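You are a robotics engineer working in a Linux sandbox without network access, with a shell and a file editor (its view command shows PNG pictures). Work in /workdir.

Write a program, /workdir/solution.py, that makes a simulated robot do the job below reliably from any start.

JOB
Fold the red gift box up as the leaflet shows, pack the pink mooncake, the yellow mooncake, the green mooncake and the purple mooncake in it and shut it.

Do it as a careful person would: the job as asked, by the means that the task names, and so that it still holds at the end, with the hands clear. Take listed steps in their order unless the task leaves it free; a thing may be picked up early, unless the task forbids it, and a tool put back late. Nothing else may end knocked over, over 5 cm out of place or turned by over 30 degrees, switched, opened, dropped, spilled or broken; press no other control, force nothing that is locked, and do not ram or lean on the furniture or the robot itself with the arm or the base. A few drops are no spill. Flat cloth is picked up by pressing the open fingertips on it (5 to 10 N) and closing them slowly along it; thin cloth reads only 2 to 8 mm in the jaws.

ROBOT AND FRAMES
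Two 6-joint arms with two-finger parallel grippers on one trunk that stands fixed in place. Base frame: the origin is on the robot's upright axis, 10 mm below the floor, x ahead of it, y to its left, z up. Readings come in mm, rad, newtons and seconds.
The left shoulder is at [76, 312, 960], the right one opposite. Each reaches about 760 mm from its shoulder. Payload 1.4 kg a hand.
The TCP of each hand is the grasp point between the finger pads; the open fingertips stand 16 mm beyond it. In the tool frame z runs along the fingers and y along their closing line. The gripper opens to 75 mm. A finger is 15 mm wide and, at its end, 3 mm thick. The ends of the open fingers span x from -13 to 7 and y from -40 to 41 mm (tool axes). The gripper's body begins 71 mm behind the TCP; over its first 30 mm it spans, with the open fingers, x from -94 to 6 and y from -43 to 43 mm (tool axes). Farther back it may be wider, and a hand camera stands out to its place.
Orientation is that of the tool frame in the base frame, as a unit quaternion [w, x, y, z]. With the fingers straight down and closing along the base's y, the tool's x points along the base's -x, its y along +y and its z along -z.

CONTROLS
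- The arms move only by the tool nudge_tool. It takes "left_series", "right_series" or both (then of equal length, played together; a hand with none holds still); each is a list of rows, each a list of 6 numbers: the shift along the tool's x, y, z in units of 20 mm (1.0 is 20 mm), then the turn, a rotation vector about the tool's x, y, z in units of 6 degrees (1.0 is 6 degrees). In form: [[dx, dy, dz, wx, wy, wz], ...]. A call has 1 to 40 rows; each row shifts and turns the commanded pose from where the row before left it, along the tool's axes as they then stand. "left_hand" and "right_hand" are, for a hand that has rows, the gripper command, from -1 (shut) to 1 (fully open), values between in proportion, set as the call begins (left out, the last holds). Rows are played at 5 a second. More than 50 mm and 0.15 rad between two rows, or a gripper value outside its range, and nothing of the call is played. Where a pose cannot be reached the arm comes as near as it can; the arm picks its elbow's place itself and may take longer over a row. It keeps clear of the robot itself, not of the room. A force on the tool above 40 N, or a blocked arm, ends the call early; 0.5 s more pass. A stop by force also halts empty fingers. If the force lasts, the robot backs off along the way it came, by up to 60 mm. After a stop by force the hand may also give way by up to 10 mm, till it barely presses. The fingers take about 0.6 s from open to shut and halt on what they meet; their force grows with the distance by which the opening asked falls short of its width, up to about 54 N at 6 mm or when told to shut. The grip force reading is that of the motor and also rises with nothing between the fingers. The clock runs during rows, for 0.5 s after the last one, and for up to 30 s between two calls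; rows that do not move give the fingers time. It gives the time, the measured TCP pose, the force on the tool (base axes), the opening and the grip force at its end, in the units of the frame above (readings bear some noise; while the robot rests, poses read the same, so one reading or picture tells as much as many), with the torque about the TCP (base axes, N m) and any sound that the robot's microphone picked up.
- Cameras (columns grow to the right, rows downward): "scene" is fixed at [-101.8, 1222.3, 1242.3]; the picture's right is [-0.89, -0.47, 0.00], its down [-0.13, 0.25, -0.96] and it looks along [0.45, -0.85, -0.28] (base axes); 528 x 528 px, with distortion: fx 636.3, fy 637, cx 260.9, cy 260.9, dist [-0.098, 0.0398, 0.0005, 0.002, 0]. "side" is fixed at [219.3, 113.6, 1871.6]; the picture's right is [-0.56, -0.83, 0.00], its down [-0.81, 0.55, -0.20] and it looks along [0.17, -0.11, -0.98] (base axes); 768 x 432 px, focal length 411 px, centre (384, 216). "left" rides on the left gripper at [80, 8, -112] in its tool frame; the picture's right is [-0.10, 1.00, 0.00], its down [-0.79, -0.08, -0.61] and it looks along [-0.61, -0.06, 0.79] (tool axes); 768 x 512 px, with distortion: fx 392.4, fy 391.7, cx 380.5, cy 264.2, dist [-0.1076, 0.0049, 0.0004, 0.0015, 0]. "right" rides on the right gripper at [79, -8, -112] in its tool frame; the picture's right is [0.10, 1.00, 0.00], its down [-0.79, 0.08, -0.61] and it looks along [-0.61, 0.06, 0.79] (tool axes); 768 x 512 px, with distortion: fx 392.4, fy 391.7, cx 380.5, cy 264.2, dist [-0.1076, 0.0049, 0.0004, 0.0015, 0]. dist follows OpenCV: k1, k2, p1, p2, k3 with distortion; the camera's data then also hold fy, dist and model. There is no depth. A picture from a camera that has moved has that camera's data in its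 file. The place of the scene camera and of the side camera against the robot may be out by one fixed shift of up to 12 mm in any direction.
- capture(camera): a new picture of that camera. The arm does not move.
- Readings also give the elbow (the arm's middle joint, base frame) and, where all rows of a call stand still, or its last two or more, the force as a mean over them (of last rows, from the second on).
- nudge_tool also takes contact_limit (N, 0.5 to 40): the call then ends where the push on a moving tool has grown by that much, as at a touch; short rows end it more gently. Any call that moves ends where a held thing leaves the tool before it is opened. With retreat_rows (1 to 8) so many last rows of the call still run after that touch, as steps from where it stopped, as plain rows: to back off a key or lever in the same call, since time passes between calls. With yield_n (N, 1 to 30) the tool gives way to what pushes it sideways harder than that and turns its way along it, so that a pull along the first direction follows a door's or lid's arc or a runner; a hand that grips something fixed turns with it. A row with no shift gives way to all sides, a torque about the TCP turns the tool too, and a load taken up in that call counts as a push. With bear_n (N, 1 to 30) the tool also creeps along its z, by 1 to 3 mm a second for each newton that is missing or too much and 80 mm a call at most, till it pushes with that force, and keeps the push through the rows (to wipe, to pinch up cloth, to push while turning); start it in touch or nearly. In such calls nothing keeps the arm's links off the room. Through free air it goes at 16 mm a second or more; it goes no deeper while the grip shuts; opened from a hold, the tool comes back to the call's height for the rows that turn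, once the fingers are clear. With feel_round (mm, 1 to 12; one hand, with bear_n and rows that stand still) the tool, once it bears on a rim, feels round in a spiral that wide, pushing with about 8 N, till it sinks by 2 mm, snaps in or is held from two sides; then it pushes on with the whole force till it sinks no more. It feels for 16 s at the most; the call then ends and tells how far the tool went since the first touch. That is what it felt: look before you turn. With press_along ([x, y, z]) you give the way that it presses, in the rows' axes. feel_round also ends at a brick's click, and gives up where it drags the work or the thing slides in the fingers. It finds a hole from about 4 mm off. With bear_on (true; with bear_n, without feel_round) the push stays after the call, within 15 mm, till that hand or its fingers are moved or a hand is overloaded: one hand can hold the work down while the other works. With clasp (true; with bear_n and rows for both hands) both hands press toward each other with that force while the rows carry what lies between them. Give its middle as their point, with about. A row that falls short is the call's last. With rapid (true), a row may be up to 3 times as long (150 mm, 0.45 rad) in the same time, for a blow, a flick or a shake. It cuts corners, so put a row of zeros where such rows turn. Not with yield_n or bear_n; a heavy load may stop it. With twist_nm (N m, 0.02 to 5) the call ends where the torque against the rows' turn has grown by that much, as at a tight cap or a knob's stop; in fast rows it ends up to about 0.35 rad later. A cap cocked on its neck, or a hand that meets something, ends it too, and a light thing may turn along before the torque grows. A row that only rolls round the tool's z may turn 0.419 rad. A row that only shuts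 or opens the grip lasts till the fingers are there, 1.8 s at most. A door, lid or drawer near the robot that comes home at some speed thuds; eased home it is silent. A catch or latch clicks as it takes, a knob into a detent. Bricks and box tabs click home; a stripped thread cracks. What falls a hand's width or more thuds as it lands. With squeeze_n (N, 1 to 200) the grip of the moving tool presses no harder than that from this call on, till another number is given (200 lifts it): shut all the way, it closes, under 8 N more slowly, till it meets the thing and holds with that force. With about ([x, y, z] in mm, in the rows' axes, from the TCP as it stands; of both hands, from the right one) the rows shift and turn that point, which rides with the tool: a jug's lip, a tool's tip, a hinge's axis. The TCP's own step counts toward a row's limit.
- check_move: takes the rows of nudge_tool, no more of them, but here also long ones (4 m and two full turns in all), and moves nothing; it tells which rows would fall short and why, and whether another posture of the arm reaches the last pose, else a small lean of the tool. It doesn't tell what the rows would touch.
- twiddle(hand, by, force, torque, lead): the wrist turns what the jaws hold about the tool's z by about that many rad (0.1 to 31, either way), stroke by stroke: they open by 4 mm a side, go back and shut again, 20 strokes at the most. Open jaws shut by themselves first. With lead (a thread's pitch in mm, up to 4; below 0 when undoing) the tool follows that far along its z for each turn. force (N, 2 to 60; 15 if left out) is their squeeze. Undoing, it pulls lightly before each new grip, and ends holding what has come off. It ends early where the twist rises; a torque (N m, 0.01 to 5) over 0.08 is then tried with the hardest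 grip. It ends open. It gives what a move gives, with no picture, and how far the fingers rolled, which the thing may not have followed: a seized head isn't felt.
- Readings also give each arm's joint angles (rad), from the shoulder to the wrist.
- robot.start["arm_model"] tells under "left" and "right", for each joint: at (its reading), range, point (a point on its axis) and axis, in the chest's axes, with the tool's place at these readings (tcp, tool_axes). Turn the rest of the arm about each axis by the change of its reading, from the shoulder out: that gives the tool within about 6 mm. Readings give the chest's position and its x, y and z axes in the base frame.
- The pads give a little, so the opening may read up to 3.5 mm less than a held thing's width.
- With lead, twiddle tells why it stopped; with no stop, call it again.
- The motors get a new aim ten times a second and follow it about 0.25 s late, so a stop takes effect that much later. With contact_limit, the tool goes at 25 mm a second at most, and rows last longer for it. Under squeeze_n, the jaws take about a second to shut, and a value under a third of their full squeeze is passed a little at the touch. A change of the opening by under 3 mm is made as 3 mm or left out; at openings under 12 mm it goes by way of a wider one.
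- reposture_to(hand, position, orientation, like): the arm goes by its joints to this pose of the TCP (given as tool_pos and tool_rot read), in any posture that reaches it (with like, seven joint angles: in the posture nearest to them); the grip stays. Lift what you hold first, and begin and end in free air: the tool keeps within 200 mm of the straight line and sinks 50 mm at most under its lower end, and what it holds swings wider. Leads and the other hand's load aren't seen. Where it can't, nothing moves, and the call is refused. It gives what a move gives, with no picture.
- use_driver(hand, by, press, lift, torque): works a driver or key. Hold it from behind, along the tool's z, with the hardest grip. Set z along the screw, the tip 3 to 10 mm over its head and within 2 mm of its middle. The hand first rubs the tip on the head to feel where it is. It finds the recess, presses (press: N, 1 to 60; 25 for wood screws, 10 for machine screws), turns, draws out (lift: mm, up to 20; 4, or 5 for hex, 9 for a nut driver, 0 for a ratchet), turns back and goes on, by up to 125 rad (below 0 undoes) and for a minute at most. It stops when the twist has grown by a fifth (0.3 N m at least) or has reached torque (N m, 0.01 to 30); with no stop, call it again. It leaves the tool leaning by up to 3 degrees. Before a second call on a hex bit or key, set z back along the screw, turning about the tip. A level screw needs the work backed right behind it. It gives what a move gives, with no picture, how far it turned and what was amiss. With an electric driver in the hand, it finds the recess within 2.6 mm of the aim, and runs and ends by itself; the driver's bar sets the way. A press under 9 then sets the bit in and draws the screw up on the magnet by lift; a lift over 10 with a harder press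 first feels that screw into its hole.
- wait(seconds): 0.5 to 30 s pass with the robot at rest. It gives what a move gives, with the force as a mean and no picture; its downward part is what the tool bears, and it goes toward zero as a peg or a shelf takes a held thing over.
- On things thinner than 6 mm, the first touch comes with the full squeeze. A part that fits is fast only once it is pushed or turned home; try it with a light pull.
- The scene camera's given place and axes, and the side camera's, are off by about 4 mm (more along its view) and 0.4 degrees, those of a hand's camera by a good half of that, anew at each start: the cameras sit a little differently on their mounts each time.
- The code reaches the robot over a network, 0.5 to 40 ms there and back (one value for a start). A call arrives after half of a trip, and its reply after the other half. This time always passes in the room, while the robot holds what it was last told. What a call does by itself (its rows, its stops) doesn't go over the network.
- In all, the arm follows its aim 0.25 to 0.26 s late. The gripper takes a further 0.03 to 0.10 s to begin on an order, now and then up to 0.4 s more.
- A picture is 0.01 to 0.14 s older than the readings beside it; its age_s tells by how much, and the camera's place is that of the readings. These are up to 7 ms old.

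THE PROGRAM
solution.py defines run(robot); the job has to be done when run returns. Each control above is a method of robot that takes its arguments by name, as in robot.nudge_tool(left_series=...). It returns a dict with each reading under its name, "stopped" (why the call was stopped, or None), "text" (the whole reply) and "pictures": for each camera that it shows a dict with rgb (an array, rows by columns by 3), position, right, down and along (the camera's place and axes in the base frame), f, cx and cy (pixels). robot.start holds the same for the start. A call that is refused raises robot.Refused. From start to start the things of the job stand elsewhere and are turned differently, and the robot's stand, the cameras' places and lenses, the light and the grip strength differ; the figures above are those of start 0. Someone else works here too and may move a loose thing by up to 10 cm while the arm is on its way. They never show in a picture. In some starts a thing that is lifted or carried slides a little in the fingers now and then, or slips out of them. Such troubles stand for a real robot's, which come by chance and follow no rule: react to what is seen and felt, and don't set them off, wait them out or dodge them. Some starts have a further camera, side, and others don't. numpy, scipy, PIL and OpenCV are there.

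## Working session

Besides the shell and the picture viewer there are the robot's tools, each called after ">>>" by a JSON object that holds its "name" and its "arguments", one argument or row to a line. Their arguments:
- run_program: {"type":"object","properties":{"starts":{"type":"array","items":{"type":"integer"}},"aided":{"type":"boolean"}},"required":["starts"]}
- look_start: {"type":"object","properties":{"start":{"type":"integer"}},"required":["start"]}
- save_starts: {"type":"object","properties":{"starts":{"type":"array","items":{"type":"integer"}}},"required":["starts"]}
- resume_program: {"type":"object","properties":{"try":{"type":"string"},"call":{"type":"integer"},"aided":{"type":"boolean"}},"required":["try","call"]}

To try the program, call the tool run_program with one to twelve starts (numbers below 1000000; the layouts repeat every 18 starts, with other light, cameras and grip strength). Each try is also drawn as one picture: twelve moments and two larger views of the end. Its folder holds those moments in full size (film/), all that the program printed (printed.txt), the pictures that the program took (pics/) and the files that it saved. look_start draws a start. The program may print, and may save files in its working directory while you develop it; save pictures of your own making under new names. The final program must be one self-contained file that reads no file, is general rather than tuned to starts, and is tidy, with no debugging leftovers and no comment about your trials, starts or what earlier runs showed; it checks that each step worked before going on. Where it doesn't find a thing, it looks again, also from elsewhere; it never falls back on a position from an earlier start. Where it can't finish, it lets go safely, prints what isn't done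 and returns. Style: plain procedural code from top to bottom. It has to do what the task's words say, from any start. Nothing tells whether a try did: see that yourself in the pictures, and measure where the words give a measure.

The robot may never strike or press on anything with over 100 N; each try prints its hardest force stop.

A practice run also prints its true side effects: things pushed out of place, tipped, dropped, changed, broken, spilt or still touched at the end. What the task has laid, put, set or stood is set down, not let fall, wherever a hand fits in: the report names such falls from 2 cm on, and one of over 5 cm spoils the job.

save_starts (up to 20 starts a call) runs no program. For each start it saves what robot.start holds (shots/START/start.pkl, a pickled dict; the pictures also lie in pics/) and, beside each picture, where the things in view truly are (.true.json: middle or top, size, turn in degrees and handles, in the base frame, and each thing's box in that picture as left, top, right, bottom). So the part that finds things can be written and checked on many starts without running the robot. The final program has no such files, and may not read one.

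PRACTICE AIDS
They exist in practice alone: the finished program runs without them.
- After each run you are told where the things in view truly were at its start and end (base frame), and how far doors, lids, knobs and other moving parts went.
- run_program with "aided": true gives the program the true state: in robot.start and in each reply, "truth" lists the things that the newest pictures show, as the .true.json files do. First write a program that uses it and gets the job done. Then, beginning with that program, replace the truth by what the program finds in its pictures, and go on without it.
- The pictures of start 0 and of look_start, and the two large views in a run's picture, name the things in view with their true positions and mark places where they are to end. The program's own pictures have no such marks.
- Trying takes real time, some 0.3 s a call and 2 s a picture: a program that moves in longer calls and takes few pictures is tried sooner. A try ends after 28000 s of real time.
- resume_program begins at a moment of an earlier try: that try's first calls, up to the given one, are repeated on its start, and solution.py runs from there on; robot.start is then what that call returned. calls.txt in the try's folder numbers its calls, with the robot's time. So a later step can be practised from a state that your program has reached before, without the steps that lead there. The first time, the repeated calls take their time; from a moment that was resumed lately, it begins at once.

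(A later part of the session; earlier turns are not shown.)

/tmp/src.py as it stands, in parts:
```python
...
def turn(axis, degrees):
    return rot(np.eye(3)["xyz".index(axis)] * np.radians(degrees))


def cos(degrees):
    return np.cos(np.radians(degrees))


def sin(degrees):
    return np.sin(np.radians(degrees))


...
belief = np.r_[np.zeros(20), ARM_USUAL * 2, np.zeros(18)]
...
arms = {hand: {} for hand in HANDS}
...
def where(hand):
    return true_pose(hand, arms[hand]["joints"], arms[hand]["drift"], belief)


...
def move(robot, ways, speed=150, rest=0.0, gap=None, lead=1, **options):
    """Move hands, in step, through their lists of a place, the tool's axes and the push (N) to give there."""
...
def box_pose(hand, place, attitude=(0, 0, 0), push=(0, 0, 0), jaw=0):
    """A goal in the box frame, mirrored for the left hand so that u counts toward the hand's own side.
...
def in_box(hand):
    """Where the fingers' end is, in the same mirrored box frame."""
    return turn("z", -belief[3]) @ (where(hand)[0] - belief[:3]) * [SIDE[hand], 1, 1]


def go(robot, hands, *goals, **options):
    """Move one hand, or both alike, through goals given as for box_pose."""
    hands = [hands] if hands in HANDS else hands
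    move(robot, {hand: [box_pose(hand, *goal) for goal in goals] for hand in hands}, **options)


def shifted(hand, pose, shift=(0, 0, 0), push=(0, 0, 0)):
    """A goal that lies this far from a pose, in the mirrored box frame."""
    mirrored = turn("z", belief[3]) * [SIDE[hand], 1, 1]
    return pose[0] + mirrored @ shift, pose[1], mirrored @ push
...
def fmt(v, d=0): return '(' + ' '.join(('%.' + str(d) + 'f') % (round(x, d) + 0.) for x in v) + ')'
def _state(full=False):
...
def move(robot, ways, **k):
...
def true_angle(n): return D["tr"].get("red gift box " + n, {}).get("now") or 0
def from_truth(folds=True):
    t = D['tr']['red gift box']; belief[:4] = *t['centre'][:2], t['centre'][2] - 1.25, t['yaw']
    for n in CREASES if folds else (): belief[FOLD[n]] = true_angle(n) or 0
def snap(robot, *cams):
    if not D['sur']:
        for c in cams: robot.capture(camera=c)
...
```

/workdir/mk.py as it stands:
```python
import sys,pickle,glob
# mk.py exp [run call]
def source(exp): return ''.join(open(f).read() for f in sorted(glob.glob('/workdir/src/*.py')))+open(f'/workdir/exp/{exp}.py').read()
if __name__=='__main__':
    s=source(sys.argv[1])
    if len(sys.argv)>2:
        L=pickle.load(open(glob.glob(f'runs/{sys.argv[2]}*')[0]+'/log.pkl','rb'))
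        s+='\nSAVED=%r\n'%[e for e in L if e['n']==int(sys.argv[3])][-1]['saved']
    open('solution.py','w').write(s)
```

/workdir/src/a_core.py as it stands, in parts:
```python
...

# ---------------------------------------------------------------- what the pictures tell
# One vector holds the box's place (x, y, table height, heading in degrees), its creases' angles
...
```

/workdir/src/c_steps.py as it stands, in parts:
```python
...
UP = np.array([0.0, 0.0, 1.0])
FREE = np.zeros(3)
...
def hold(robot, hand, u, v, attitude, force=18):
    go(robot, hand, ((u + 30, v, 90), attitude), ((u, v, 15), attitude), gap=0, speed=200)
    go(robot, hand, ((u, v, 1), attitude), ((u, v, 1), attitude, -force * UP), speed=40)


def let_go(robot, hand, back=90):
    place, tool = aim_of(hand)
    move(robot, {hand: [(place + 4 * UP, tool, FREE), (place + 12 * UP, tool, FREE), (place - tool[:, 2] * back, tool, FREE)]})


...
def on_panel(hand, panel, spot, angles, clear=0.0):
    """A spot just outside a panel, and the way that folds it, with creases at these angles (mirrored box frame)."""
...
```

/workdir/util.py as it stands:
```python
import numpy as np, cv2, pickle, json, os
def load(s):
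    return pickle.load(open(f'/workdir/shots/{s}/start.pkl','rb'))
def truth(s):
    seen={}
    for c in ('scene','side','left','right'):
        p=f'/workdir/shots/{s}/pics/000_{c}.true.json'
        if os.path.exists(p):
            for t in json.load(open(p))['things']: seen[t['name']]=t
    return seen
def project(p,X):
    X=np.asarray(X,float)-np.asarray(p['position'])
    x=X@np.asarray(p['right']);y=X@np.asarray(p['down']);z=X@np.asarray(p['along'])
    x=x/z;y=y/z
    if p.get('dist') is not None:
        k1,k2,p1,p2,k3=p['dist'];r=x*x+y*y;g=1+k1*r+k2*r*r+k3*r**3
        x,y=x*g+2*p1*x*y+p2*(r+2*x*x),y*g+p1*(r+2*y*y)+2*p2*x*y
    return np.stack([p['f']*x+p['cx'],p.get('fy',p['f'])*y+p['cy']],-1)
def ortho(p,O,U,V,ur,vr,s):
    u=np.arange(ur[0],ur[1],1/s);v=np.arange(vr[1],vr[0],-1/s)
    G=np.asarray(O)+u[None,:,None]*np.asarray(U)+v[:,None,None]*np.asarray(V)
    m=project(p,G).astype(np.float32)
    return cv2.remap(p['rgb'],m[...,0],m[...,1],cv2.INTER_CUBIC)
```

```bash
cd /workdir && cat exp/e5.py | head -50; for r in 008 010 011; do echo == $r; cut -c1-150 runs/$r*/out.txt | head -48; done
```

```text
def main(robot):
    h='right';off=np.array([0,2.,0]);G=-1
    def Q(u,v,z,t):
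        p,R=P(u,v,z,rx(t)@ry(-8));return p-R@off,R
    v=85;t=12;u=137;z=-1
    arc=lambda a,r,t:Q(u-59+r*np.cos(np.radians(a)),v,z+r*np.sin(np.radians(a)),t)
    def push(a,hold=1):
        move(h,[arc(b,42,22) for b in np.linspace(70,a,6)],step=15,hold=hold)
        move(h,[arc(b,42,22) for b in np.linspace(a,80,4)]+[Q(125,v,42,22)],step=25)
    move(h,[Q(130,v,80,22),Q(125,v,42,22)])
    push(130)
    push(130,50)
    push(155)
    push(175)
    push(200)
    push(200,20)
    move(h,[],hold=30)
    move(h,[Q(125,v,75,10),Q(40,v,75,0),Q(40,v,45,0)])
    for uu in (100,125):
        move(h,[Q(uu,v,35,-5)],step=15)
        move(h,[Q(50,v,45,0)])
    snap('scene')
== 008
6  r (160 85 30) e (-3.3 1.6 1.4) F (1 -4 0) g0.0   B308,19,747 y-83 t0
closed0 9 1.5
7  r (148 85 -6) e (-1.5 -1.3 5.6) F (0 -0 6) g0.0   B308,19,747 y-83 t0
8  r (140 85 -0) e (-4.4 0.1 3.5) F (6 -2 -0) g0.0   B308,19,747 y-83 t0 RBE=1.1
9  r (140 85 4) e (-4.4 0.6 3.2) F (6 0 -1) g0.0   B308,19,747 y-83 t0 RBE=4.1
10  r (139 85 9) e (-3.9 0.7 -1.6) F (5 0 -1) g0.0   B308,19,747 y-83 t0 RBE=4.1
11  r (138 85 16) e (-2.9 0.5 -5.0) F (6 1 -1) g0.0   B308,19,747 y-83 t0 RBE=7.2
12  r (162 85 16) e (2.9 -1.3 -6.3) F (-0 3 -0) g0.0   B308,19,747 y-83 t0 RBE=0.2
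closed10 9 1.5
13  r (148 85 -6) e (0.6 1.3 5.3) F (0 0 4) g0.0   B308,19,747 y-83 t0 RBE=0.2
14  r (140 85 -1) e (-4.6 -0.3 3.8) F (7 -1 -0) g0.0   B308,19,747 y-83 t0 RBE=1.3
15  r (140 85 3) e (-4.4 -0.4 1.4) F (7 -2 0) g0.0   B308,19,747 y-83 t0 RBE=2.5
16  r (139 85 8) e (-3.7 0.0 -2.3) F (6 1 -1) g0.0   B308,19,747 y-83 t0 RBE=3.8
17  r (138 85 15) e (-2.9 -0.0 -4.7) F (7 1 -2) g0.0   B308,19,747 y-83 t0 RBE=7.8
18  r (162 85 15) e (-2.4 -0.8 -3.9) F (-1 3 -1) g0.0   B308,19,747 y-83 t0
open10 9 1.5
19  r (116 85 -1) e (-1.4 -2.8 6.1) F (1 -0 5) g59.6   B308,19,747 y-83 t0
20  r (108 85 5) e (-27.3 0.0 10.0) F (1 -2 -0) g59.6   B308,19,747 y-83 t0
21  r (108 85 9) e (-27.8 1.6 6.7) F (1 -1 -0) g59.6   B308,19,747 y-83 t0
22  r (108 85 14) e (-27.0 0.7 2.0) F (1 0 -1) g59.6   B308,19,747 y-83 t0
23  r (106 85 21) e (-27.0 -0.7 -0.3) F (1 0 -2) g59.6   B308,19,747 y-83 t0
24  r (130 85 21) e (-3.1 2.2 -3.1) F (-2 3 -1) g59.6   B308,19,747 y-83 t0
open10 9 4
25  r (116 85 -1) e (-1.6 -2.4 6.6) F (1 -0 5) g59.6   B308,19,747 y-83 t0
26  r (108 85 6) e (-27.9 0.8 10.7) F (0 -1 -0) g59.6   B308,19,747 y-83 t0
27  r (108 85 10) e (-27.9 0.9 7.0) F (-0 -1 -1) g59.6   B308,19,747 y-83 t0
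28  r (108 85 15) e (-27.1 0.7 2.3) F (1 -2 -2) g59.6   B308,19,747 y-83 t0
29  r (106 85 22) e (-26.8 -0.9 -0.9) F (0 0 -2) g59.6   B308,19,747 y-83 t0
30  r (130 85 22) e (-3.9 2.3 -4.3) F (-1 3 -0) g59.6   B308,19,747 y-83 t0
open20 9 1.5
31  r (118 85 4) e (1.3 1.1 6.0) F (-0 -0 3) g59.6   B308,19,747 y-83 t0
32  r (110 85 10) e (-4.5 -1.0 2.8) F (6 -1 -1) g60.0   B308,19,747 y-83 t0 RBE=0.3
33  r (110 85 14) e (-4.3 -1.0 -0.2) F (6 0 -1) g60.0   B308,19,747 y-83 t0 RBE=0.9
34  r (109 85 19) e (-3.9 -0.8 -3.3) F (6 -0 -2) g60.0   B308,19,747 y-83 t0 RBE=2.6
35  r (108 85 26) e (-13.8 -4.4 -2.3) F (0 -0 -2) g59.6   B308,19,747 y-83 t0 RBE=0.2
36  r (132 85 26) e (-1.7 -4.0 -2.4) F (-1 3 -0) g59.6   B308,19,747 y-83 t0 RBE=0.2
open10p 9 1.5
37  r (116 85 -1) e (0.3 -1.6 11.0) F (1 -2 9) g59.6   B308,19,747 y-83 t0 RBE=0.2
38  r (108 85 10) e (-29.2 0.2 11.7) F (0 -0 -0) g59.6   B308,19,747 y-83 t0
39  r (108 85 14) e (-30.4 0.5 8.6) F (1 0 -2) g59.6   B308,19,747 y-83 t0
40  r (108 85 19) e (-29.6 0.6 3.9) F (1 0 -2) g59.6   B308,19,747 y-83 t0
41  r (106 85 26) e (-29.1 1.7 4.5) F (0 0 -1) g59.6   B308,19,747 y-83 t0
42  r (130 85 26) e (-5.1 2.7 -1.4) F (-0 2 -1) g59.6   B308,19,747 y-83 t0
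open10 5 1.5
43  r (116 85 -1) e (2.0 -1.6 6.3) F (0 -1 4) g59.6   B308,19,747 y-83 t0
44  r (108 85 6) e (-16.6 -2.1 6.7) F (1 -0 -0) g59.6   B308,19,747 y-83 t0
45  r (108 85 10) e (-16.4 -1.9 3.0) F (-0 -1 -0) g59.6   B308,19,747 y-83 t0
46  r (108 85 15) e (-16.2 -1.9 -0.5) F (0 -2 -0) g59.6   B308,19,747 y-83 t0
== 010
6  r (148 85 15) e (-1.8 3.4 -1.0) F (0 -3 2) g0.0   B308,19,747 y-83 t0
7  r (148 85 -6) e (-0.8 0.8 5.6) F (1 -0 4) g0.0   B308,19,747 y-83 t0
8  r (128 85 -3) e (9.2 0.4 2.6) F (3 -2 2) g0.0   B308,19,747 y-83 t0
9  r (137 85 -0) e (-0.7 1.5 1.4) F (4 3 0) g0.0   B308,19,747 y-83 t0
10  r (134 85 20) e (1.4 1.4 -10.5) F (7 0 -2) g0.0   B308,19,747 y-83 t0 RBE=7.5
11  r (129 85 29) e (6.1 1.3 -14.6) F (4 5 -0) g0.0   B308,19,747 y-83 t0 RBE=13.3
12  r (123 85 37) e (11.7 0.7 -20.5) F (4 5 0) g0.0   B308,19,747 y-83 t0 RBE=16.5
13  r (116 85 44) e (17.2 -0.9 -23.7) F (6 2 2) g0.0   B308,19,747 y-83 t0 RBE=22.1
14  r (101 85 32) e (2.8 -3.5 -4.3) F (0 -2 1) g0.0   B308,19,747 y-83 t0 RBE=5
15  r (92 85 39) e (-1.2 -2.3 -4.1) F (1 -2 0) g0.0   B308,19,747 y-83 t0 RBE=5
16  r (114 85 20) e (2.0 1.3 0.4) F (0 0 2) g0.0   B308,19,747 y-83 t0 RBE=5
17  r (78 85 41) e (-0.0 -4.7 -6.2) F (1 -1 -0) g0.0   B308,19,747 y-83 t0 RBE=5
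18  r (105 85 31) e (2.0 -0.5 -3.3) F (-0 0 0) g0.0   B308,19,747 y-83 t0 RBE=5
19  r (64 85 39) e (-1.5 -0.8 0.9) F (1 -3 0) g0.0   B308,19,747 y-83 t0 RBE=5
20  r (92 85 39) e (2.8 -0.5 -4.9) F (-1 3 -2) g0.0   B308,19,747 y-83 t0 RBE=5
21  r (51 85 32) e (-1.7 -0.7 2.4) F (2 -3 0) g0.0   B308,19,747 y-83 t0 RBE=5
22  r (78 85 41) e (2.5 0.0 -4.4) F (-0 2 -1) g0.0   B308,19,747 y-83 t0 RBE=5
23  r (94 85 88) e (-1.5 0.2 -2.0) F (-0 -0 -1) g0.0   B308,19,747 y-83 t0 RBE=5
24  r (215 0 15) e (1.6 -3.8 -1.9) F (-0 3 -1) g0.0   B308,19,747 y-83 t0
25  r (215 0 -6) e (0.6 0.3 4.7) F (0 1 5) g0.0   B308,19,747 y-83 t0
26  r (197 -0 -3) e (9.9 -0.6 2.8) F (3 -2 3) g0.0   B308,19,747 y-83 t0
27  r (207 -0 -1) e (-2.1 0.0 0.9) F (2 2 -0) g0.0   B308,19,747 y-83 t0
28  r (206 -0 16) e (-2.6 0.3 -1.1) F (5 0 -2) g0.0   B308,19,747 y-83 t0 RIW=2.7 ROW=4.2 RWT=3
29  r (202 -0 28) e (0.2 -0.8 -4.0) F (5 3 -0) g0.0   B308,19,747 y-83 t0 RIW=5.4 ROW=6.3 RWT=5.9
30  r (198 -0 40) e (-12.9 -4.3 -1.4) F (-0 1 -1) g0.0   B308,19,747 y-83 t0 ROW=0.1 RWT=-0.2
31  r (192 -0 51) e (-14.1 -5.4 -0.9) F (-1 -1 1) g0.0   B308,19,747 y-83 t0 ROW=0.1 RWT=-0.2
32  r (185 0 61) e (-10.8 -6.7 -3.8) F (-1 -3 1) g0.0   B308,19,747 y-83 t0 ROW=0.1 RWT=-0.2
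33  r (165 0 65) e (0.5 -1.1 -3.2) F (0 0 1) g0.0   B308,19,747 y-83 t0 ROW=0.1 RWT=-0.2
34  r (135 0 85) e (0.0 -1.6 -1.6) F (0 -0 -1) g0.0   B308,19,747 y-83 t0 ROW=0.1 RWT=-0.2
35  r (166 -0 55) e (2.6 0.3 -1.6) F (-1 -2 1) g0.0   B308,19,747 y-83 t0 ROW=0.1 RWT=-0.2
36  r (102 -0 97) e (-0.6 0.3 0.6) F (1 -2 -0) g0.0   B308,19,747 y-83 t0 ROW=0.1 RWT=-0.2
37  r (142 -0 80) e (2.5 -0.9 -3.8) F (0 0 0) g0.0   B308,19,747 y-83 t0 ROW=0.1 RWT=-0.2
38  r (67 0 97) e (0.1 -1.8 0.5) F (2 -2 0) g0.0   B308,19,747 y-83 t0 ROW=0.1 RWT=-0.2
39  r (111 0 95) e (0.8 0.5 -1.8) F (-1 3 -1) g0.0   B308,19,747 y-83 t0 ROW=0.1 RWT=-0.2
41  r (165 0 137) e (0.5 0.4 -1.0) F (-1 0 -2) g0.0   B308,19,747 y-83 t0 ROW=0.1 RWT=-0.2
42  r (165 0 137) e (0.0 0.6 0.7) F (-0 1 -1) g0.0   B308,19,747 y-83 t0 ROW=0.1 RWT=-0.2
== 011
15  r (148 85 25) e (-0.1 -0.1 -1.4) F (0 -1 1) g0.0   B308,19,747 y-83 t0 RBE=5
16  r (112 85 -3) e (23.6 1.7 3.5) F (6 -3 3) g0.0   B308,19,747 y-83 t0 RBE=4.8
17  r (112 85 12) e (23.6 2.4 -5.3) F (4 1 -1) g0.0   B308,19,747 y-83 t0 RBE=9
18  r (110 85 24) e (23.1 2.0 -6.6) F (4 3 -0) g0.0   B308,19,747 y-83 t0 RBE=21.7
19  r (94 85 38) e (23.3 2.0 1.4) F (5 -0 1) g0.0   B308,19,747 y-83 t0 RBE=47.1
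20  r (119 85 12) e (5.5 -0.4 0.2) F (1 1 2) g0.0   B308,19,747 y-83 t0 RBE=33.7
21  r (80 85 40) e (5.2 -0.2 -4.3) F (1 -0 -2) g0.0   B308,19,747 y-83 t0 RBE=79.1
22  r (112 85 25) e (2.7 1.3 2.0) F (-0 -1 0) g0.0   B308,19,747 y-83 t0 RBE=49.5
23  r (65 85 38) e (4.1 0.3 0.4) F (2 -4 0) g0.0   B308,19,747 y-83 t0 RBE=103
24  r (101 85 34) e (2.9 -0.5 -2.3) F (-1 3 -1) g0.0   B308,19,747 y-83 t0 RBE=60.9
25  r (53 85 30) e (4.7 -0.2 1.0) F (3 -4 1) g0.0   B308,19,747 y-83 t0 RBE=124
26  r (87 85 39) e (2.3 -0.4 -3.0) F (-0 3 -1) g0.0   B308,19,747 y-83 t0 RBE=77.3
27  r (96 85 87) e (0.3 1.2 -0.1) F (0 -1 -2) g0.0   B308,19,747 y-83 t0 RBE=62.1
28  r (215 -0 15) e (1.3 -1.9 0.0) F (0 2 -1) g0.0   B308,19,747 y-83 t0
29  r (182 0 -3) e (21.6 0.0 2.6) F (5 -2 3) g0.0   B308,19,747 y-83 t0
30  r (182 0 9) e (21.7 0.4 -2.5) F (5 0 -1) g0.0   B308,19,747 y-83 t0 RIW=1.2 ROW=1.4 RWT=1.3
31  r (215 0 4) e (2.6 0.8 -1.2) F (-1 2 -1) g0.0   B308,19,747 y-83 t0 RIW=1.2 ROW=0.6 RWT=1.2
32  r (182 -0 -3) e (21.7 3.2 2.2) F (8 -2 8) g0.0   B308,19,747 y-83 t0 RIW=1.2 ROW=0.5 RWT=1.2
33  r (180 -0 15) e (23.4 3.2 -4.1) F (6 1 -1) g0.0   B308,19,747 y-83 t0 RIW=2.7 ROW=3.7 RWT=3
34  r (174 0 34) e (26.1 2.2 -8.1) F (6 3 0) g0.0   B308,19,747 y-83 t0 RIW=8.5 ROW=6.2 RWT=8.9
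35  r (166 -0 59) e (9.0 0.7 -4.1) F (1 -2 2) g0.0   B308,19,747 y-83 t0 RIW=13.2 ROW=17.7 RWT=22.7
36  r (136 0 85) e (3.1 3.9 1.4) F (2 -0 -1) g0.0   B308,19,747 y-83 t0 RIW=9.5 ROW=47.2 RWT=18.5
37  r (172 0 47) e (2.2 -1.2 -2.6) F (-1 -2 1) g0.0   B308,19,747 y-83 t0 RIW=2.7 ROW=27.9 RWT=9.8
38  r (103 0 97) e (2.7 1.5 -0.5) F (2 -2 -1) g0.0   B308,19,747 y-83 t0 RIW=5.3 ROW=69.4 RWT=13.6
39  r (150 -0 75) e (2.5 -1.1 -1.3) F (0 -1 2) g0.0   B308,19,747 y-83 t0 RIW=3.2 ROW=46.3 RWT=10.4
40  r (69 0 97) e (4.3 -0.0 -0.9) F (3 -2 0) g0.0   B308,19,747 y-83 t0 RIW=4.6 ROW=89.6 RWT=12.6
41  r (120 0 92) e (1.8 0.9 -0.9) F (-1 2 -0) g0.0   B308,19,747 y-83 t0 RIW=3.1 ROW=65.1 RWT=10.6
43  r (166 0 137) e (0.4 0.7 -0.1) F (-0 -0 -1) g0.0   B308,19,747 y-83 t0 RIW=1.3 ROW=42.2 RWT=7.9
44  r (166 0 137) e (0.5 -0.2 0.6) F (-1 0 -1) g0.0   B308,19,747 y-83 t0 RIW=1.3 ROW=42.2 RWT=7.9
```

```bash
cd /workdir && cat > exp/g2.py <<'E'
_s=say
def trial(robot,hand,u,v,inward,att,att2,gap,jaw,force,name='front wall'):
    global say
    say=lambda *a:0;o=[]
    def note():
        p=in_box(hand);o.append(fmt(p-p0,1)+'F'+fmt(turn('z',-belief[3])@arms[hand]['force'],0)+'a%.1f'%true_angle(name))
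    from_truth(False);belief[:4]+=OFF
    inward = np.array([*inward, 0.0])
    u, v, _ = [u, v, 0] - 2 * inward
    try:
        go(robot, hand, ((u, v-3, 30),att,FREE,jaw), ((u, v, 14),att,FREE,jaw), gap=gap, speed=100, rest=0.4)
        go(robot, hand, ((u, v, -2), att,FREE,jaw), speed=30);p0=in_box(hand)
        P=where(hand)
        move(robot, {hand: [shifted(hand, P, push=force * inward + lift * UP) for lift in (-3, -2, -1, 0, 1, 2)]}, lead=0);note()
        Q=where(hand);R=box_pose(hand,FREE,att2)[1]
        Q=(Q[0]+jaw*(R-Q[1])[:,1],R)
        move(robot, {hand: [shifted(hand,Q,FREE,force*inward-5*UP)]});p0=in_box(hand)
        for z in (0,2,4,6,8,10,12,15,18):
            a=true_angle(name);Q=where(hand)
            move(robot, {hand: [shifted(hand,Q,(z+p0[2]-in_box(hand)[2])*UP,force*inward)]}, speed=70);note()
            if true_angle(name)<a-1 or in_box(hand)[1]-p0[1]>20: break
        move(robot, {hand: [shifted(hand,P,12*UP)]}, speed=40)
    finally:
        say=_s;say(att2,gap,force,_state());say('   ',*o)
def main(robot):
    global OFF
    b=belief[:4].copy();from_truth();OFF=b-belief[:4];belief[:4]=b
    hold(robot,'left',40,30,(90,40,0),force=24)
    for att,att2,gap,jaw,force in (((90,8,-10),(90,8,0),0,3,4),((90,8,-10),(90,8,12),0,3,4),((90,8,3),(90,8,15),75,-37.5,4),((90,8,-10),(90,8,22),0,3,4)):
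        trial(robot,'right',55,-122.7,(0,1),att,att2,gap,jaw,force)
E
python3 mk.py g2 014_start6 39
```

```text
(no output)
```

>>> {"name": "resume_program", "arguments": {
  "try": "014_start6",
  "call": 39,
  "aided": true
}}

```text
start 6: the program ran to its end; ended at 110 s after 41 calls; force stops 0; side effects: giftbox is still touched; picture: runs/020_start6/film.png
truly, at the start (base frame, mm): red gift box middle [415.0, -82.0, 733.0], turned -81.0 degrees; pink mooncake middle [655.0, -297.0, 744.0], turned 113.0 degrees; red gift box inside top [419.0, -81.0, 735.0], turned -81.0 degrees; yellow mooncake middle [468.0, -390.0, 744.0], turned 42.0 degrees; green mooncake middle [372.0, 247.0, 744.0], turned 126.0 degrees; purple mooncake middle [613.0, 218.0, 744.0], turned -167.0 degrees; red gift box left inner wall middle [386.0, 97.0, 733.0], turned to 0.0 degrees (shut 90.0, open 0.0); red gift box left front ear middle [306.0, 15.0, 733.0], turned to -0.0 degrees (shut 90.0, open 0.0); red gift box left wall top middle [391.0, 66.0, 733.0], turned to 0.0 degrees (shut 90.0, open 0.0); red gift box left outer wall middle [396.0, 34.0, 733.0], turned to 0.0 degrees (shut 90.0, open 0.0); red gift box front wall middle [323.0, -97.0, 733.0], turned to 0.0 degrees (shut 90.0, open 0.0); red gift box right front ear middle [343.0, -209.0, 733.0], turned to -0.0 degrees (shut 90.0, open 0.0); red gift box left back ear middle [487.0, 45.0, 733.0], turned to 0.0 degrees (shut 90.0, open 0.0); red gift box right outer wall middle [434.0, -198.0, 733.0], turned to 0.0 degrees (shut 90.0, open 0.0); red gift box right wall top middle [439.0, -230.0, 733.0], turned to 0.0 degrees (shut 90.0, open 0.0); red gift box right inner wall middle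 [444.0, -261.0, 733.0], turned to 0.0 degrees (shut 90.0, open 0.0)
truly, at the end (base frame, mm): red gift box middle [416.0, -82.0, 733.0], turned -80.0 degrees; pink mooncake middle [655.0, -297.0, 744.0], turned 113.0 degrees; red gift box inside top [420.0, -81.0, 735.0], turned -80.0 degrees; yellow mooncake middle [468.0, -390.0, 744.0], turned 42.0 degrees; green mooncake middle [372.0, 247.0, 744.0], turned 126.0 degrees; purple mooncake middle [613.0, 218.0, 744.0], turned -167.0 degrees; red gift box front wall middle [325.0, -98.0, 734.0], turned to 1.0 degrees (shut 90.0, open 0.0); red gift box right front ear middle [344.0, -209.0, 734.0], turned to 0.0 degrees (shut 90.0, open 0.0); red gift box left outer wall middle [396.0, 34.0, 734.0], turned to 0.0 degrees (shut 90.0, open 0.0); red gift box back wall middle [508.0, -67.0, 733.0], turned to 0.0 degrees (shut 90.0, open 0.0); red gift box left back ear middle [487.0, 45.0, 734.0], turned to 0.0 degrees (shut 90.0, open 0.0); red gift box left wall top middle [391.0, 66.0, 734.0], turned to -0.0 degrees (shut 90.0, open 0.0); red gift box right outer wall middle [436.0, -198.0, 734.0], turned to 0.0 degrees (shut 90.0, open 0.0); red gift box left inner wall middle [386.0, 97.0, 734.0], turned to -0.0 degrees (shut 90.0, open 0.0); red gift box left front ear middle [306.0, 14.0, 734.0], turned to -0.0 degrees (shut 90.0, open 0.0); red gift box right wall top middle [441.0, -230.0, 734.0], turned to -0.0 degrees (shut 90.0, open 0.0)
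truly, parts that move: red gift box left inner wall turns from 90 (shut) to 0 (open) degrees: 0 at the start, 0 to 0 on the way, -0 at the end; red gift box left front ear turns from 90 (shut) to 0 (open) degrees: -0 at the start, -0 to -0 on the way, -0 at the end; red gift box left wall top turns from 90 (shut) to 0 (open) degrees: 0 at the start, 0 to 0 on the way, -0 at the end; red gift box left outer wall turns from 90 (shut) to 0 (open) degrees: 0 at the start, 0 to 0 on the way, 0 at the end; red gift box front wall turns from 90 (shut) to 0 (open) degrees: 0 at the start, 0 to 5.5 on the way, 1 at the end; red gift box right front ear turns from 90 (shut) to 0 (open) degrees: -0 at the start, -0 to -0 on the way, 0 at the end; red gift box left back ear turns from 90 (shut) to 0 (open) degrees: 0 at the start, 0 to 0 on the way, 0 at the end; red gift box right outer wall turns from 90 (shut) to 0 (open) degrees: 0 at the start, 0 to 0 on the way, 0 at the end
```

```bash
cd /workdir && cat runs/020*/out.txt
```

```text
40 hold l(40 30 15)e(7 -6 -3)F(2 -2 0) GM=372,247,744/126 PM=613,218,744/-167 PM=655,-297,744/113 RGB=415,-82,733/-81 YM=468,-390,744/42 
41 hold l(40 30 1)e(7 -12 -8)F(0 0 26)  
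(90, 8, 0) 0 4 
    (-0.5 2.9 0.4)F(1 -1 2)a0.0 (-0.5 1.5 1.2)F(0 -8 3)a0.0 (-0.1 0.8 1.5)F(0 -2 -2)a1.5 (-0.2 2.6 4.0)F(0 -1 -3)a4.0 (-5.1 24.1 12.9)F(0 0 -1)a1.0
(90, 8, 12) 0 4 
    (-1.0 7.0 0.3)F(1 -1 0)a1.0 (-1.5 1.9 0.8)F(-1 -4 -3)a1.2 (-1.7 0.8 2.2)F(0 -4 0)a1.6 (-8.1 19.5 12.5)F(-1 -1 -1)a1.1 (-16.3 47.0 19.3)F(1 -1 1)a1.1
(90, 8, 15) 75 4 
    (-1.2 1.7 0.6)F(0 -3 3)a1.1 (-1.1 3.2 2.8)F(1 -7 5)a0.9 (-0.8 1.0 0.4)F(1 -2 -2)a1.0 (-0.6 3.0 2.8)F(0 -3 -2)a2.3 (-1.9 2.9 3.5)F(1 -4 -3)a3.2 (-1.0 2.9 5.7)F(1 -4 -3)a4.9 (-2.7 2.7 7.1)F(1 -3 -2)a5.5 (-9.0 30.7 26.5)F(0 1 -2)a0.6
(90, 8, 22) 0 4 
    (-0.5 6.0 0.3)F(-1 -2 0)a0.6 (-1.4 2.6 1.2)F(0 -4 -1)a1.1 (-1.6 1.4 1.8)F(1 -5 -3)a1.4 (-6.5 14.3 10.6)F(0 0 -2)a1.0 (-15.3 43.1 21.8)F(1 -2 1)a1.0
END t=110 FW=1 GM=372,247,744/126 PM=613,218,744/-167 PM=655,-297,744/113 RGB=416,-82,733/-80 YM=468,-390,744/42
```

```bash
cd /workdir && cat > exp/g2.py <<'E'
_s=say
def trial(robot,hand,u,v,inward,att,att2,jaw,force,name,path):
    global say
    say=lambda *a:0;o=[]
    def note():
        p=in_box(hand);o.append(fmt(p-p0,1)+'F'+fmt(turn('z',-belief[3])@arms[hand]['force'],0)+'a%.1f'%true_angle(name))
    from_truth(False);belief[:4]+=OFF
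    inward = np.array([*inward, 0.0])
    u, v, _ = [u, v, 0] - 3 * inward
    try:
        go(robot, hand, ((u, v, 80),att,FREE,jaw), ((u, v, 14),att,FREE,jaw), gap=0, speed=100, rest=0.4)
        go(robot, hand, ((u, v, -2), att,FREE,jaw), speed=30);p0=in_box(hand)
        P=where(hand)
        move(robot, {hand: [shifted(hand, P, push=f * inward + lift * UP) for f,lift in ((4,-3),(5,-2),(6,-1),(7,-1),(8,-1),(8,-1))]}, lead=0);note()
        Q=where(hand);R=box_pose(hand,FREE,att2)[1]
        Q=(Q[0],R)
        move(robot, {hand: [shifted(hand,Q,FREE,force*inward-3*UP)]},lead=0);note();p0=in_box(hand);Q=where(hand)
        for d,f in path:
            a=true_angle(name)
            move(robot, {hand: [shifted(hand,Q,d,f*inward)]}, speed=70);note()
            if true_angle(name)<a-1: break
        snap(robot,'scene')
        move(robot, {hand: [shifted(hand,where(hand),-10*inward),shifted(hand,where(hand),-40*inward)]}, speed=40)
    finally:
        say=_s;say(att2,force,_state());say('   ',*o)
def main(robot):
    global OFF
    b=belief[:4].copy();from_truth();OFF=b-belief[:4];belief[:4]=b
    hold(robot,'left',40,30,(90,40,0),force=22)
    H=where('left')
    move(robot,{'left':[shifted('left',H,push=(0,-3,-24))]},lead=0)
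    trial(robot,'right',50,-122.7,(0,1),(90,8,-10),(90,8,3),3,8,'front wall',[((0,58.7*(1-cos(a)),58.7*sin(a)),f) for a,f in ((2,8),(5,8),(8,8),(12,8),(17,7),(25,6),(35,5),(45,4),(60,4))])
    move(robot,{'left':[shifted('left',H,push=(3,0,-24))]},lead=0)
    go(robot,'right',((120,-100,100),(60,10,10)),((140,100,100),(0,10,10)))
    trial(robot,'right',126.6,195,(-1,0),(0,-10,20),(0,3,20),-3,6,'back wall',[((0,-131*(1-cos(a)),131*sin(a)),f) for a,f in ((1,6),(3,6),(5,6),(8,6),(12,5),(17,5),(25,5),(35,5),(45,5))])
E
python3 mk.py g2 014_start6 39
```

```text
(no output)
```

>>> {"name": "resume_program", "arguments": {
  "try": "014_start6",
  "call": 39,
  "aided": true
}}

```text
start 6: the program ran to its end; ended at 86 s after 20 calls; force stops 0; side effects: giftbox is still touched; picture: runs/021_start6/film.png
truly, at the start (base frame, mm): red gift box middle [415.0, -82.0, 733.0], turned -81.0 degrees; pink mooncake middle [655.0, -297.0, 744.0], turned 113.0 degrees; red gift box inside top [419.0, -81.0, 735.0], turned -81.0 degrees; yellow mooncake middle [468.0, -390.0, 744.0], turned 42.0 degrees; green mooncake middle [372.0, 247.0, 744.0], turned 126.0 degrees; purple mooncake middle [613.0, 218.0, 744.0], turned -167.0 degrees; red gift box left inner wall middle [386.0, 97.0, 733.0], turned to 0.0 degrees (shut 90.0, open 0.0); red gift box left front ear middle [306.0, 15.0, 733.0], turned to -0.0 degrees (shut 90.0, open 0.0); red gift box left wall top middle [391.0, 66.0, 733.0], turned to 0.0 degrees (shut 90.0, open 0.0); red gift box left outer wall middle [396.0, 34.0, 733.0], turned to 0.0 degrees (shut 90.0, open 0.0); red gift box front wall middle [323.0, -97.0, 733.0], turned to 0.0 degrees (shut 90.0, open 0.0);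 red gift box right front ear middle [343.0, -209.0, 733.0], turned to -0.0 degrees (shut 90.0, open 0.0); red gift box left back ear middle [487.0, 45.0, 733.0], turned to 0.0 degrees (shut 90.0, open 0.0); red gift box right outer wall middle [434.0, -198.0, 733.0], turned to 0.0 degrees (shut 90.0, open 0.0); red gift box right wall top middle [439.0, -230.0, 733.0], turned to 0.0 degrees (shut 90.0, open 0.0); red gift box right inner wall middle [444.0, -261.0, 733.0], turned to 0.0 degrees (shut 90.0, open 0.0)
truly, at the end (base frame, mm): red gift box middle [421.0, -81.0, 733.0], turned -77.0 degrees; pink mooncake middle [655.0, -297.0, 744.0], turned 113.0 degrees; red gift box inside top [425.0, -80.0, 735.0], turned -77.0 degrees; yellow mooncake middle [468.0, -390.0, 744.0], turned 42.0 degrees; green mooncake middle [372.0, 247.0, 744.0], turned 126.0 degrees; purple mooncake middle [613.0, 218.0, 744.0], turned -167.0 degrees; red gift box left outer wall middle [394.0, 34.0, 734.0], turned to 0.1 degrees (shut 90.0, open 0.0); red gift box back wall middle [511.0, -60.0, 734.0], turned to 0.0 degrees (shut 90.0, open 0.0); red gift box left back ear middle [485.0, 50.0, 734.0], turned to 0.0 degrees (shut 90.0, open 0.0); red gift box left wall top middle [387.0, 65.0, 734.0], turned to -0.0 degrees (shut 90.0, open 0.0); red gift box right back ear middle [535.0, -171.0, 734.0], turned to 0.0 degrees (shut 90.0, open 0.0); red gift box front wall middle [330.0, -102.0, 734.0], turned to 0.4 degrees (shut 90.0, open 0.0); red gift box left inner wall middle [380.0, 96.0, 734.0], turned to -0.0 degrees (shut 90.0, open 0.0); red gift box left front ear middle [306.0, 9.0, 734.0], turned to 0.0 degrees (shut 90.0, open 0.0); red gift box right wall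 top middle [454.0, -227.0, 734.0], turned to -0.0 degrees (shut 90.0, open 0.0); red gift box right outer wall middle [447.0, -195.0, 734.0], turned to 0.0 degrees (shut 90.0, open 0.0)
truly, parts that move: red gift box left inner wall turns from 90 (shut) to 0 (open) degrees: 0 at the start, 0 to 0 on the way, -0 at the end; red gift box left front ear turns from 90 (shut) to 0 (open) degrees: -0 at the start, -0 to -0 on the way, 0 at the end; red gift box left wall top turns from 90 (shut) to 0 (open) degrees: 0 at the start, 0 to 0 on the way, -0 at the end; red gift box left outer wall turns from 90 (shut) to 0 (open) degrees: 0 at the start, 0 to 0.1 on the way, 0.1 at the end; red gift box front wall turns from 90 (shut) to 0 (open) degrees: 0 at the start, 0 to 0.9 on the way, 0.4 at the end; red gift box right front ear turns from 90 (shut) to 0 (open) degrees: -0 at the start, -0 to -0 on the way, 0 at the end; red gift box left back ear turns from 90 (shut) to 0 (open) degrees: 0 at the start, 0 to 0 on the way, 0 at the end; red gift box right outer wall turns from 90 (shut) to 0 (open) degrees: 0 at the start, 0 to 0 on the way, 0 at the end
```

```bash
cd /workdir && ./o
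```

```text
== runs/021_start6
40 hold l(40 30 15)e(7 -5 -3)F(2 -2 0) GM=372,247,744/126 PM=613,218,744/-167 PM=655,-297,744/113 RGB=415,-82,733/-81 YM=468,-390,744/42 
41 hold l(40 30 1)e(5 -9 -4)F(1 0 25)  
42 main l(45 20 -3)e(-1 -1 1)F(0 5 23)  
(90, 8, 3) 8 
    (-1.1 9.7 0.2)F(2 -6 1)a0.0 (-1.1 9.6 0.4)F(0 -5 4)a0.1 (-0.4 4.1 0.8)F(1 -9 0)a0.9 (-18.3 63.3 26.4)F(0 1 -1)a0.4 (-19.7 72.6 31.4)F(-1 1 -1)a0.4 (-20.5 74.7 36.8)F(0 0 -2)a0.4 (-16.2 67.6 37.4)F
58 main l(45 20 -3)e(5 2 -1)F(-3 0 24)  
59 main r(140 100 100)e(1 3 6)F(0 -5 -1)  
(0, 3, 20) 6 
   
UNFINISHED the right hand cannot reach far enough
END t=86 GM=372,247,744/126 PM=613,218,744/-167 PM=655,-297,744/113 RGB=421,-81,733/-77 YM=468,-390,744/42
```

```bash
cd /workdir && cat > t.py <<'E'
from util import *
ims=[]
for s in (6,16,2):
    r=load(s);T=truth(s)['red gift box'];z=T['centre'][2]-1.25
    im=ortho(r['pictures']['side'],(0,0,z),(0,-1,0),(1,0,0),(-500,500),(100,850),.55).copy()
    for x in range(200,850,100): cv2.line(im,(0,int((850-x)*.55)),(550,int((850-x)*.55)),(0,255,0),1);cv2.putText(im,str(x),(0,int((850-x)*.55)),0,.4,(0,0,255))
    ims.append(im)
cv2.imwrite('v/a.png',np.hstack(ims)[...,::-1])
E
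python3 t.py; python3 -c "
import json
for t in json.load(open('shots/6/pics/000_side.true.json'))['things']: print({k:v for k,v in t.items() if k not in('box',)})" | cut -c1-420 | head -12
```

```text
{'name': 'red gift box', 'centre': [415.0, -82.0, 733.0], 'size': [176.0, 128.0, 3.0], 'yaw': -81.0, 'tilt': 0, 'foot_top_z': [732.0, 735.0]}
{'name': 'pink mooncake', 'centre': [655.0, -297.0, 744.0], 'size': [48.0, 48.0, 24.0], 'yaw': 113.0, 'tilt': 0, 'foot_top_z': [732.0, 756.0]}
{'name': 'red gift box inside', 'top': [419.0, -81.0, 735.0], 'size': [132.0, 101.0], 'yaw': -81.0}
{'name': 'yellow mooncake', 'centre': [468.0, -390.0, 744.0], 'size': [48.0, 48.0, 24.0], 'yaw': 42.0, 'tilt': 0, 'foot_top_z': [732.0, 756.0]}
{'name': 'green mooncake', 'centre': [372.0, 247.0, 744.0], 'size': [48.0, 48.0, 24.0], 'yaw': 126.0, 'tilt': 0, 'foot_top_z': [732.0, 756.0]}
{'name': 'purple mooncake', 'centre': [613.0, 218.0, 744.0], 'size': [48.0, 48.0, 24.0], 'yaw': -167.0, 'tilt': 0, 'foot_top_z': [732.0, 756.0]}
{'name': 'red gift box left inner wall', 'centre': [386.0, 97.0, 733.0], 'handles': [[383.0, 118.0, 733.0]], 'moves': 'turns', 'axis': [0.99, 0.16, 0.0], 'pivot': [391.0, 69.0, 733.0], 'now': 0.0, 'shut_open': [90.0, 0.0]}
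{'name': 'red gift box left front ear', 'centre': [306.0, 15.0, 733.0], 'handles': [[306.0, 39.0, 733.0]], 'moves': 'turns', 'axis': [0.99, 0.16, 0.0], 'pivot': [309.0, -13.0, 733.0], 'now': -0.0, 'shut_open': [90.0, 0.0]}
{'name': 'red gift box left wall top', 'centre': [391.0, 66.0, 733.0], 'moves': 'turns', 'axis': [0.99, 0.16, 0.0], 'pivot': [392.0, 62.0, 733.0], 'now': 0.0, 'shut_open': [90.0, 0.0]}
{'name': 'red gift box left outer wall', 'centre': [396.0, 34.0, 733.0], 'moves': 'turns', 'axis': [0.99, 0.16, 0.0], 'pivot': [401.0, 5.0, 733.0], 'now': 0.0, 'shut_open': [90.0, 0.0]}
{'name': 'red gift box front wall', 'centre': [323.0, -97.0, 733.0], 'moves': 'turns', 'axis': [-0.16, 0.99, 0.0], 'pivot': [352.0, -92.0, 733.0], 'now': 0.0, 'shut_open': [90.0, 0.0]}
{'name': 'red gift box right front ear', 'centre': [343.0, -209.0, 733.0], 'handles': [[350.0, -231.0, 733.0]], 'moves': 'turns', 'axis': [-0.99, -0.16, 0.0], 'pivot': [336.0, -181.0, 733.0], 'now': -0.0, 'shut_open': [90.0, 0.0]}
```

View /workdir/v/a.png

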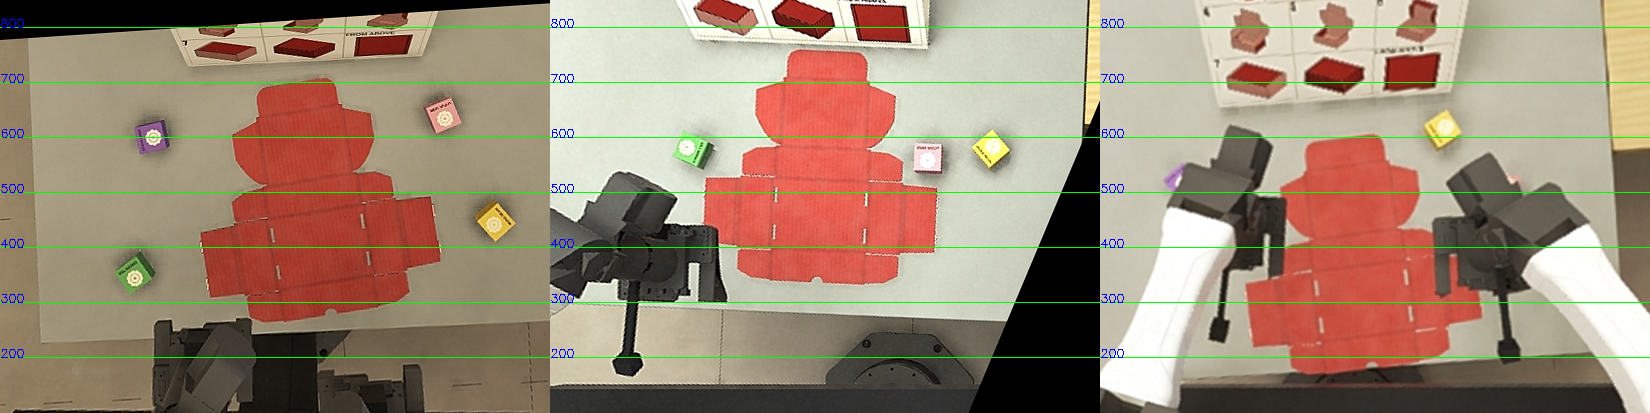

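```bash
cd /workdir && cat > exp/g3.py <<'E'
def main(robot):
    b=belief[:4].copy();from_truth();OFF=b-belief[:4];belief[:4]=b;say(OFF)
    A=(60,20,0)
    hold(robot,'left',0,10,A,force=8)
    go(robot,'left',((0,-30,1),A,(0,-2,-8)),speed=50)
    go(robot,'left',((0,-75,1),A,(0,-2,-8)),speed=50)
    let_go(robot,'left')
    from_truth(False);belief[:4]+=OFF
    hold(robot,'left',60,25,(90,40,0),force=20)
    h='right';A=(90,12,12)
    go(robot,h,((55,-140,90),A),((55,-140,10),A),gap=0)
    go(robot,h,((55,-138,-9),A),speed=30)
    def p(a,f,clear=0): return ((55,-64-58.7*cos(a)-4,58.7*sin(a)-9),A,(0,f,0))
    go(robot,h,p(0,0),p(0,3),speed=30)
    for a in (3,6,9,12,16,20,30,45,60,75): go(robot,h,p(a,3),speed=40,rest=.4)
    for a in (90,110,130,150): 
        q,n=on_panel(h,'front wall',(55,-112),{'front wall':a},4);go(robot,h,(q,(90,15,10),n*3),speed=40,rest=.4)
    snap(robot,'scene')
    for a in (150,130,110,90,70,50): 
        q,n=on_panel(h,'front wall',(55,-112),{'front wall':a},4);go(robot,h,(q,(90,15,10),n*(a-70)/30*(a>70)),speed=40,rest=.4)
    snap(robot,'right')
E
python3 mk.py g3 014_start16 39
```

```text
(no output)
```

>>> {"name": "resume_program", "arguments": {
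  "try": "014_start16",
  "call": 39,
  "aided": true
}}

```text
start 16: the program ran to its end; ended at 105 s after 32 calls; force stops 0; side effects: giftbox is still touched; picture: runs/022_start16/film.png
truly, at the start (base frame, mm): red gift box middle [463.0, 6.0, 748.0], turned -93.0 degrees; pink mooncake middle [563.0, -191.0, 758.0], turned 88.0 degrees; red gift box inside top [467.0, 6.0, 749.0], turned -93.0 degrees; yellow mooncake middle [578.0, -303.0, 758.0], turned -139.0 degrees; green mooncake middle [577.0, 230.0, 758.0], turned -24.0 degrees; purple mooncake middle [441.0, 344.0, 758.0], turned 151.0 degrees; red gift box left front ear middle [377.0, 124.0, 748.0], turned to -0.0 degrees (shut 90.0, open 0.0); red gift box front wall middle [371.0, 11.0, 748.0], turned to 0.0 degrees (shut 90.0, open 0.0); red gift box left outer wall middle [468.0, 124.0, 748.0], turned to 0.0 degrees (shut 90.0, open 0.0); red gift box left wall top middle [470.0, 156.0, 748.0], turned to 0.0 degrees (shut 90.0, open 0.0); red gift box left inner wall middle [471.0, 188.0, 748.0], turned to 0.0 degrees (shut 90.0, open 0.0); red gift box right front ear middle [366.0, -103.0, 748.0], turned to -0.0 degrees (shut 90.0, open 0.0); red gift box left back ear middle [560.0, 116.0, 748.0], turned to 0.0 degrees (shut 90.0, open 0.0); red gift box back wall middle [556.0, 2.0, 748.0], turned to -0.0 degrees (shut 90.0, open 0.0); red gift box right outer wall middle [458.0, -111.0, 748.0], turned to 0.0 degrees (shut 90.0, open 0.0); red gift box right wall top middle [456.0, -143.0, 748.0], turned to 0.0 degrees (shut 90.0, open 0.0)
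truly, at the end (base frame, mm): red gift box middle [401.0, 10.0, 748.0], turned -92.0 degrees; pink mooncake middle [563.0, -191.0, 758.0], turned 88.0 degrees; red gift box inside top [405.0, 10.0, 749.0], turned -92.0 degrees; yellow mooncake middle [578.0, -303.0, 758.0], turned -139.0 degrees; green mooncake middle [577.0, 230.0, 758.0], turned -24.0 degrees; purple mooncake middle [441.0, 344.0, 758.0], turned 151.0 degrees; red gift box left outer wall middle [406.0, 127.0, 748.0], turned to 0.0 degrees (shut 90.0, open 0.0); red gift box right front ear middle [305.0, -100.0, 748.0], turned to 0.0 degrees (shut 90.0, open 0.0); red gift box front wall middle [309.0, 14.0, 748.0], turned to 0.8 degrees (shut 90.0, open 0.0); red gift box left back ear middle [498.0, 119.0, 748.0], turned to 0.0 degrees (shut 90.0, open 0.0); red gift box left wall top middle [407.0, 159.0, 748.0], turned to -0.0 degrees (shut 90.0, open 0.0); red gift box back wall middle [494.0, 6.0, 748.0], turned to 0.0 degrees (shut 90.0, open 0.0); red gift box left inner wall middle [409.0, 191.0, 748.0], turned to -0.0 degrees (shut 90.0, open 0.0); red gift box left front ear middle [314.0, 127.0, 748.0], turned to 0.0 degrees (shut 90.0, open 0.0); red gift box right outer wall middle [396.0, -108.0, 748.0], turned to -0.0 degrees (shut 90.0, open 0.0); red gift box right wall top middle [395.0, -140.0, 748.0], turned to 0.0 degrees (shut 90.0, open 0.0)
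truly, parts that move: red gift box left front ear turns from 90 (shut) to 0 (open) degrees: -0 at the start, -0 to -0 on the way, 0 at the end; red gift box front wall turns from 90 (shut) to 0 (open) degrees: 0 at the start, 0 to 6.8 on the way, 0.8 at the end; red gift box left outer wall turns from 90 (shut) to 0 (open) degrees: 0 at the start, 0 to 0 on the way, 0 at the end; red gift box left wall top turns from 90 (shut) to 0 (open) degrees: 0 at the start, 0 to 0 on the way, -0 at the end; red gift box left inner wall turns from 90 (shut) to 0 (open) degrees: 0 at the start, 0 to 0 on the way, -0 at the end; red gift box right front ear turns from 90 (shut) to 0 (open) degrees: -0 at the start, -0 to -0 on the way, 0 at the end; red gift box left back ear turns from 90 (shut) to 0 (open) degrees: 0 at the start, 0 to 0 on the way, 0 at the end; red gift box back wall turns from 90 (shut) to 0 (open) degrees: -0 at the start, -0 to -0 on the way, 0 at the end
```

```bash
cd /workdir && ./o
```

```text
== runs/022_start16
[4.3 0.5 0.9 0.4]
40 hold l(0 10 15)e(2 -3 1)F(2 -4 0) GM=577,230,758/-24 PM=441,344,758/151 PM=563,-191,758/88 RGB=463,6,748/-93 YM=578,-303,758/-139 
41 hold l(0 10 1)e(0 1 2)F(0 0 11)  
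42 main l(0 -30 1)e(1 15 1)F(-1 6 8) RGB=444,8,748/-93 
43 main l(0 -75 1)e(0 15 2)F(0 5 7) RGB=406,9,748/-93 
44 let_go l(31 -75 86)e(-3 3 0)F(0 -2 -1) RGB=400,10,748/-93 
45 hold l(60 25 15)e(3 0 -4)F(0 0 1)  
46 hold l(60 25 1)e(5 -3 1)F(3 -2 28)  
47 main r(55 -140 10)e(5 -2 -2)F(-1 1 1)  
48 main r(55 -138 -9)e(3 2 -1)F(-1 1 1)  
49 main r(55 -127 -9)e(-1 6 1)F(1 -3 0)  
50 main r(55 -127 -6)e(-1 6 0)F(0 -2 -2) FW=3 
51 main r(55 -126 -3)e(-1 6 -1)F(0 -1 -3) FW=5 
52 main r(55 -126 0)e(-1 5 -1)F(-1 -3 -3) FW=7 
53 main r(55 -126 3)e(0 5 -2)F(0 -2 -3) FW=6 RGB=401,10,748/-93 
54 main r(55 -125 7)e(0 5 -2)F(0 -2 -4) FW=7 
55 main r(55 -123 11)e(-4 13 5)F(0 0 0) FW=1 RGB=401,10,748/-92 
56 main r(55 -119 20)e(-7 15 6)F(0 -1 -2)  
57 main r(55 -110 32)e(-5 17 6)F(0 -1 -1)  
58 main r(55 -97 42)e(-4 19 6)F(0 -1 -1)  
59 main r(55 -83 48)e(-3 18 7)F(2 -1 0)  
60 main r(55 -68 49)e(-4 21 8)F(1 -2 1)  
61 main r(55 -51 48)e(-1 17 5)F(2 -2 0)  
62 main r(55 -36 41)e(1 12 0)F(1 -2 1)  
63 main r(55 -25 29)e(4 6 -4)F(1 -2 1)  
65 main r(55 -25 29)e(4 6 -4)F(1 -2 0)  
66 main r(55 -36 41)e(2 8 -2)F(-2 2 -2)  
67 main r(55 -51 48)e(0 7 1)F(-1 2 0)  
68 main r(55 -68 49)e(0 5 0)F(-2 2 -1)  
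69 main r(55 -84 45)e(2 1 -1)F(-1 2 0)  
70 main r(55 -98 35)e(1 1 -1)F(-2 2 -1)  
END t=0 FW=1 GM=577,230,758/-24 PM=441,344,758/151 PM=563,-191,758/88 RGB=401,10,748/-92 YM=578,-303,758/-139
```

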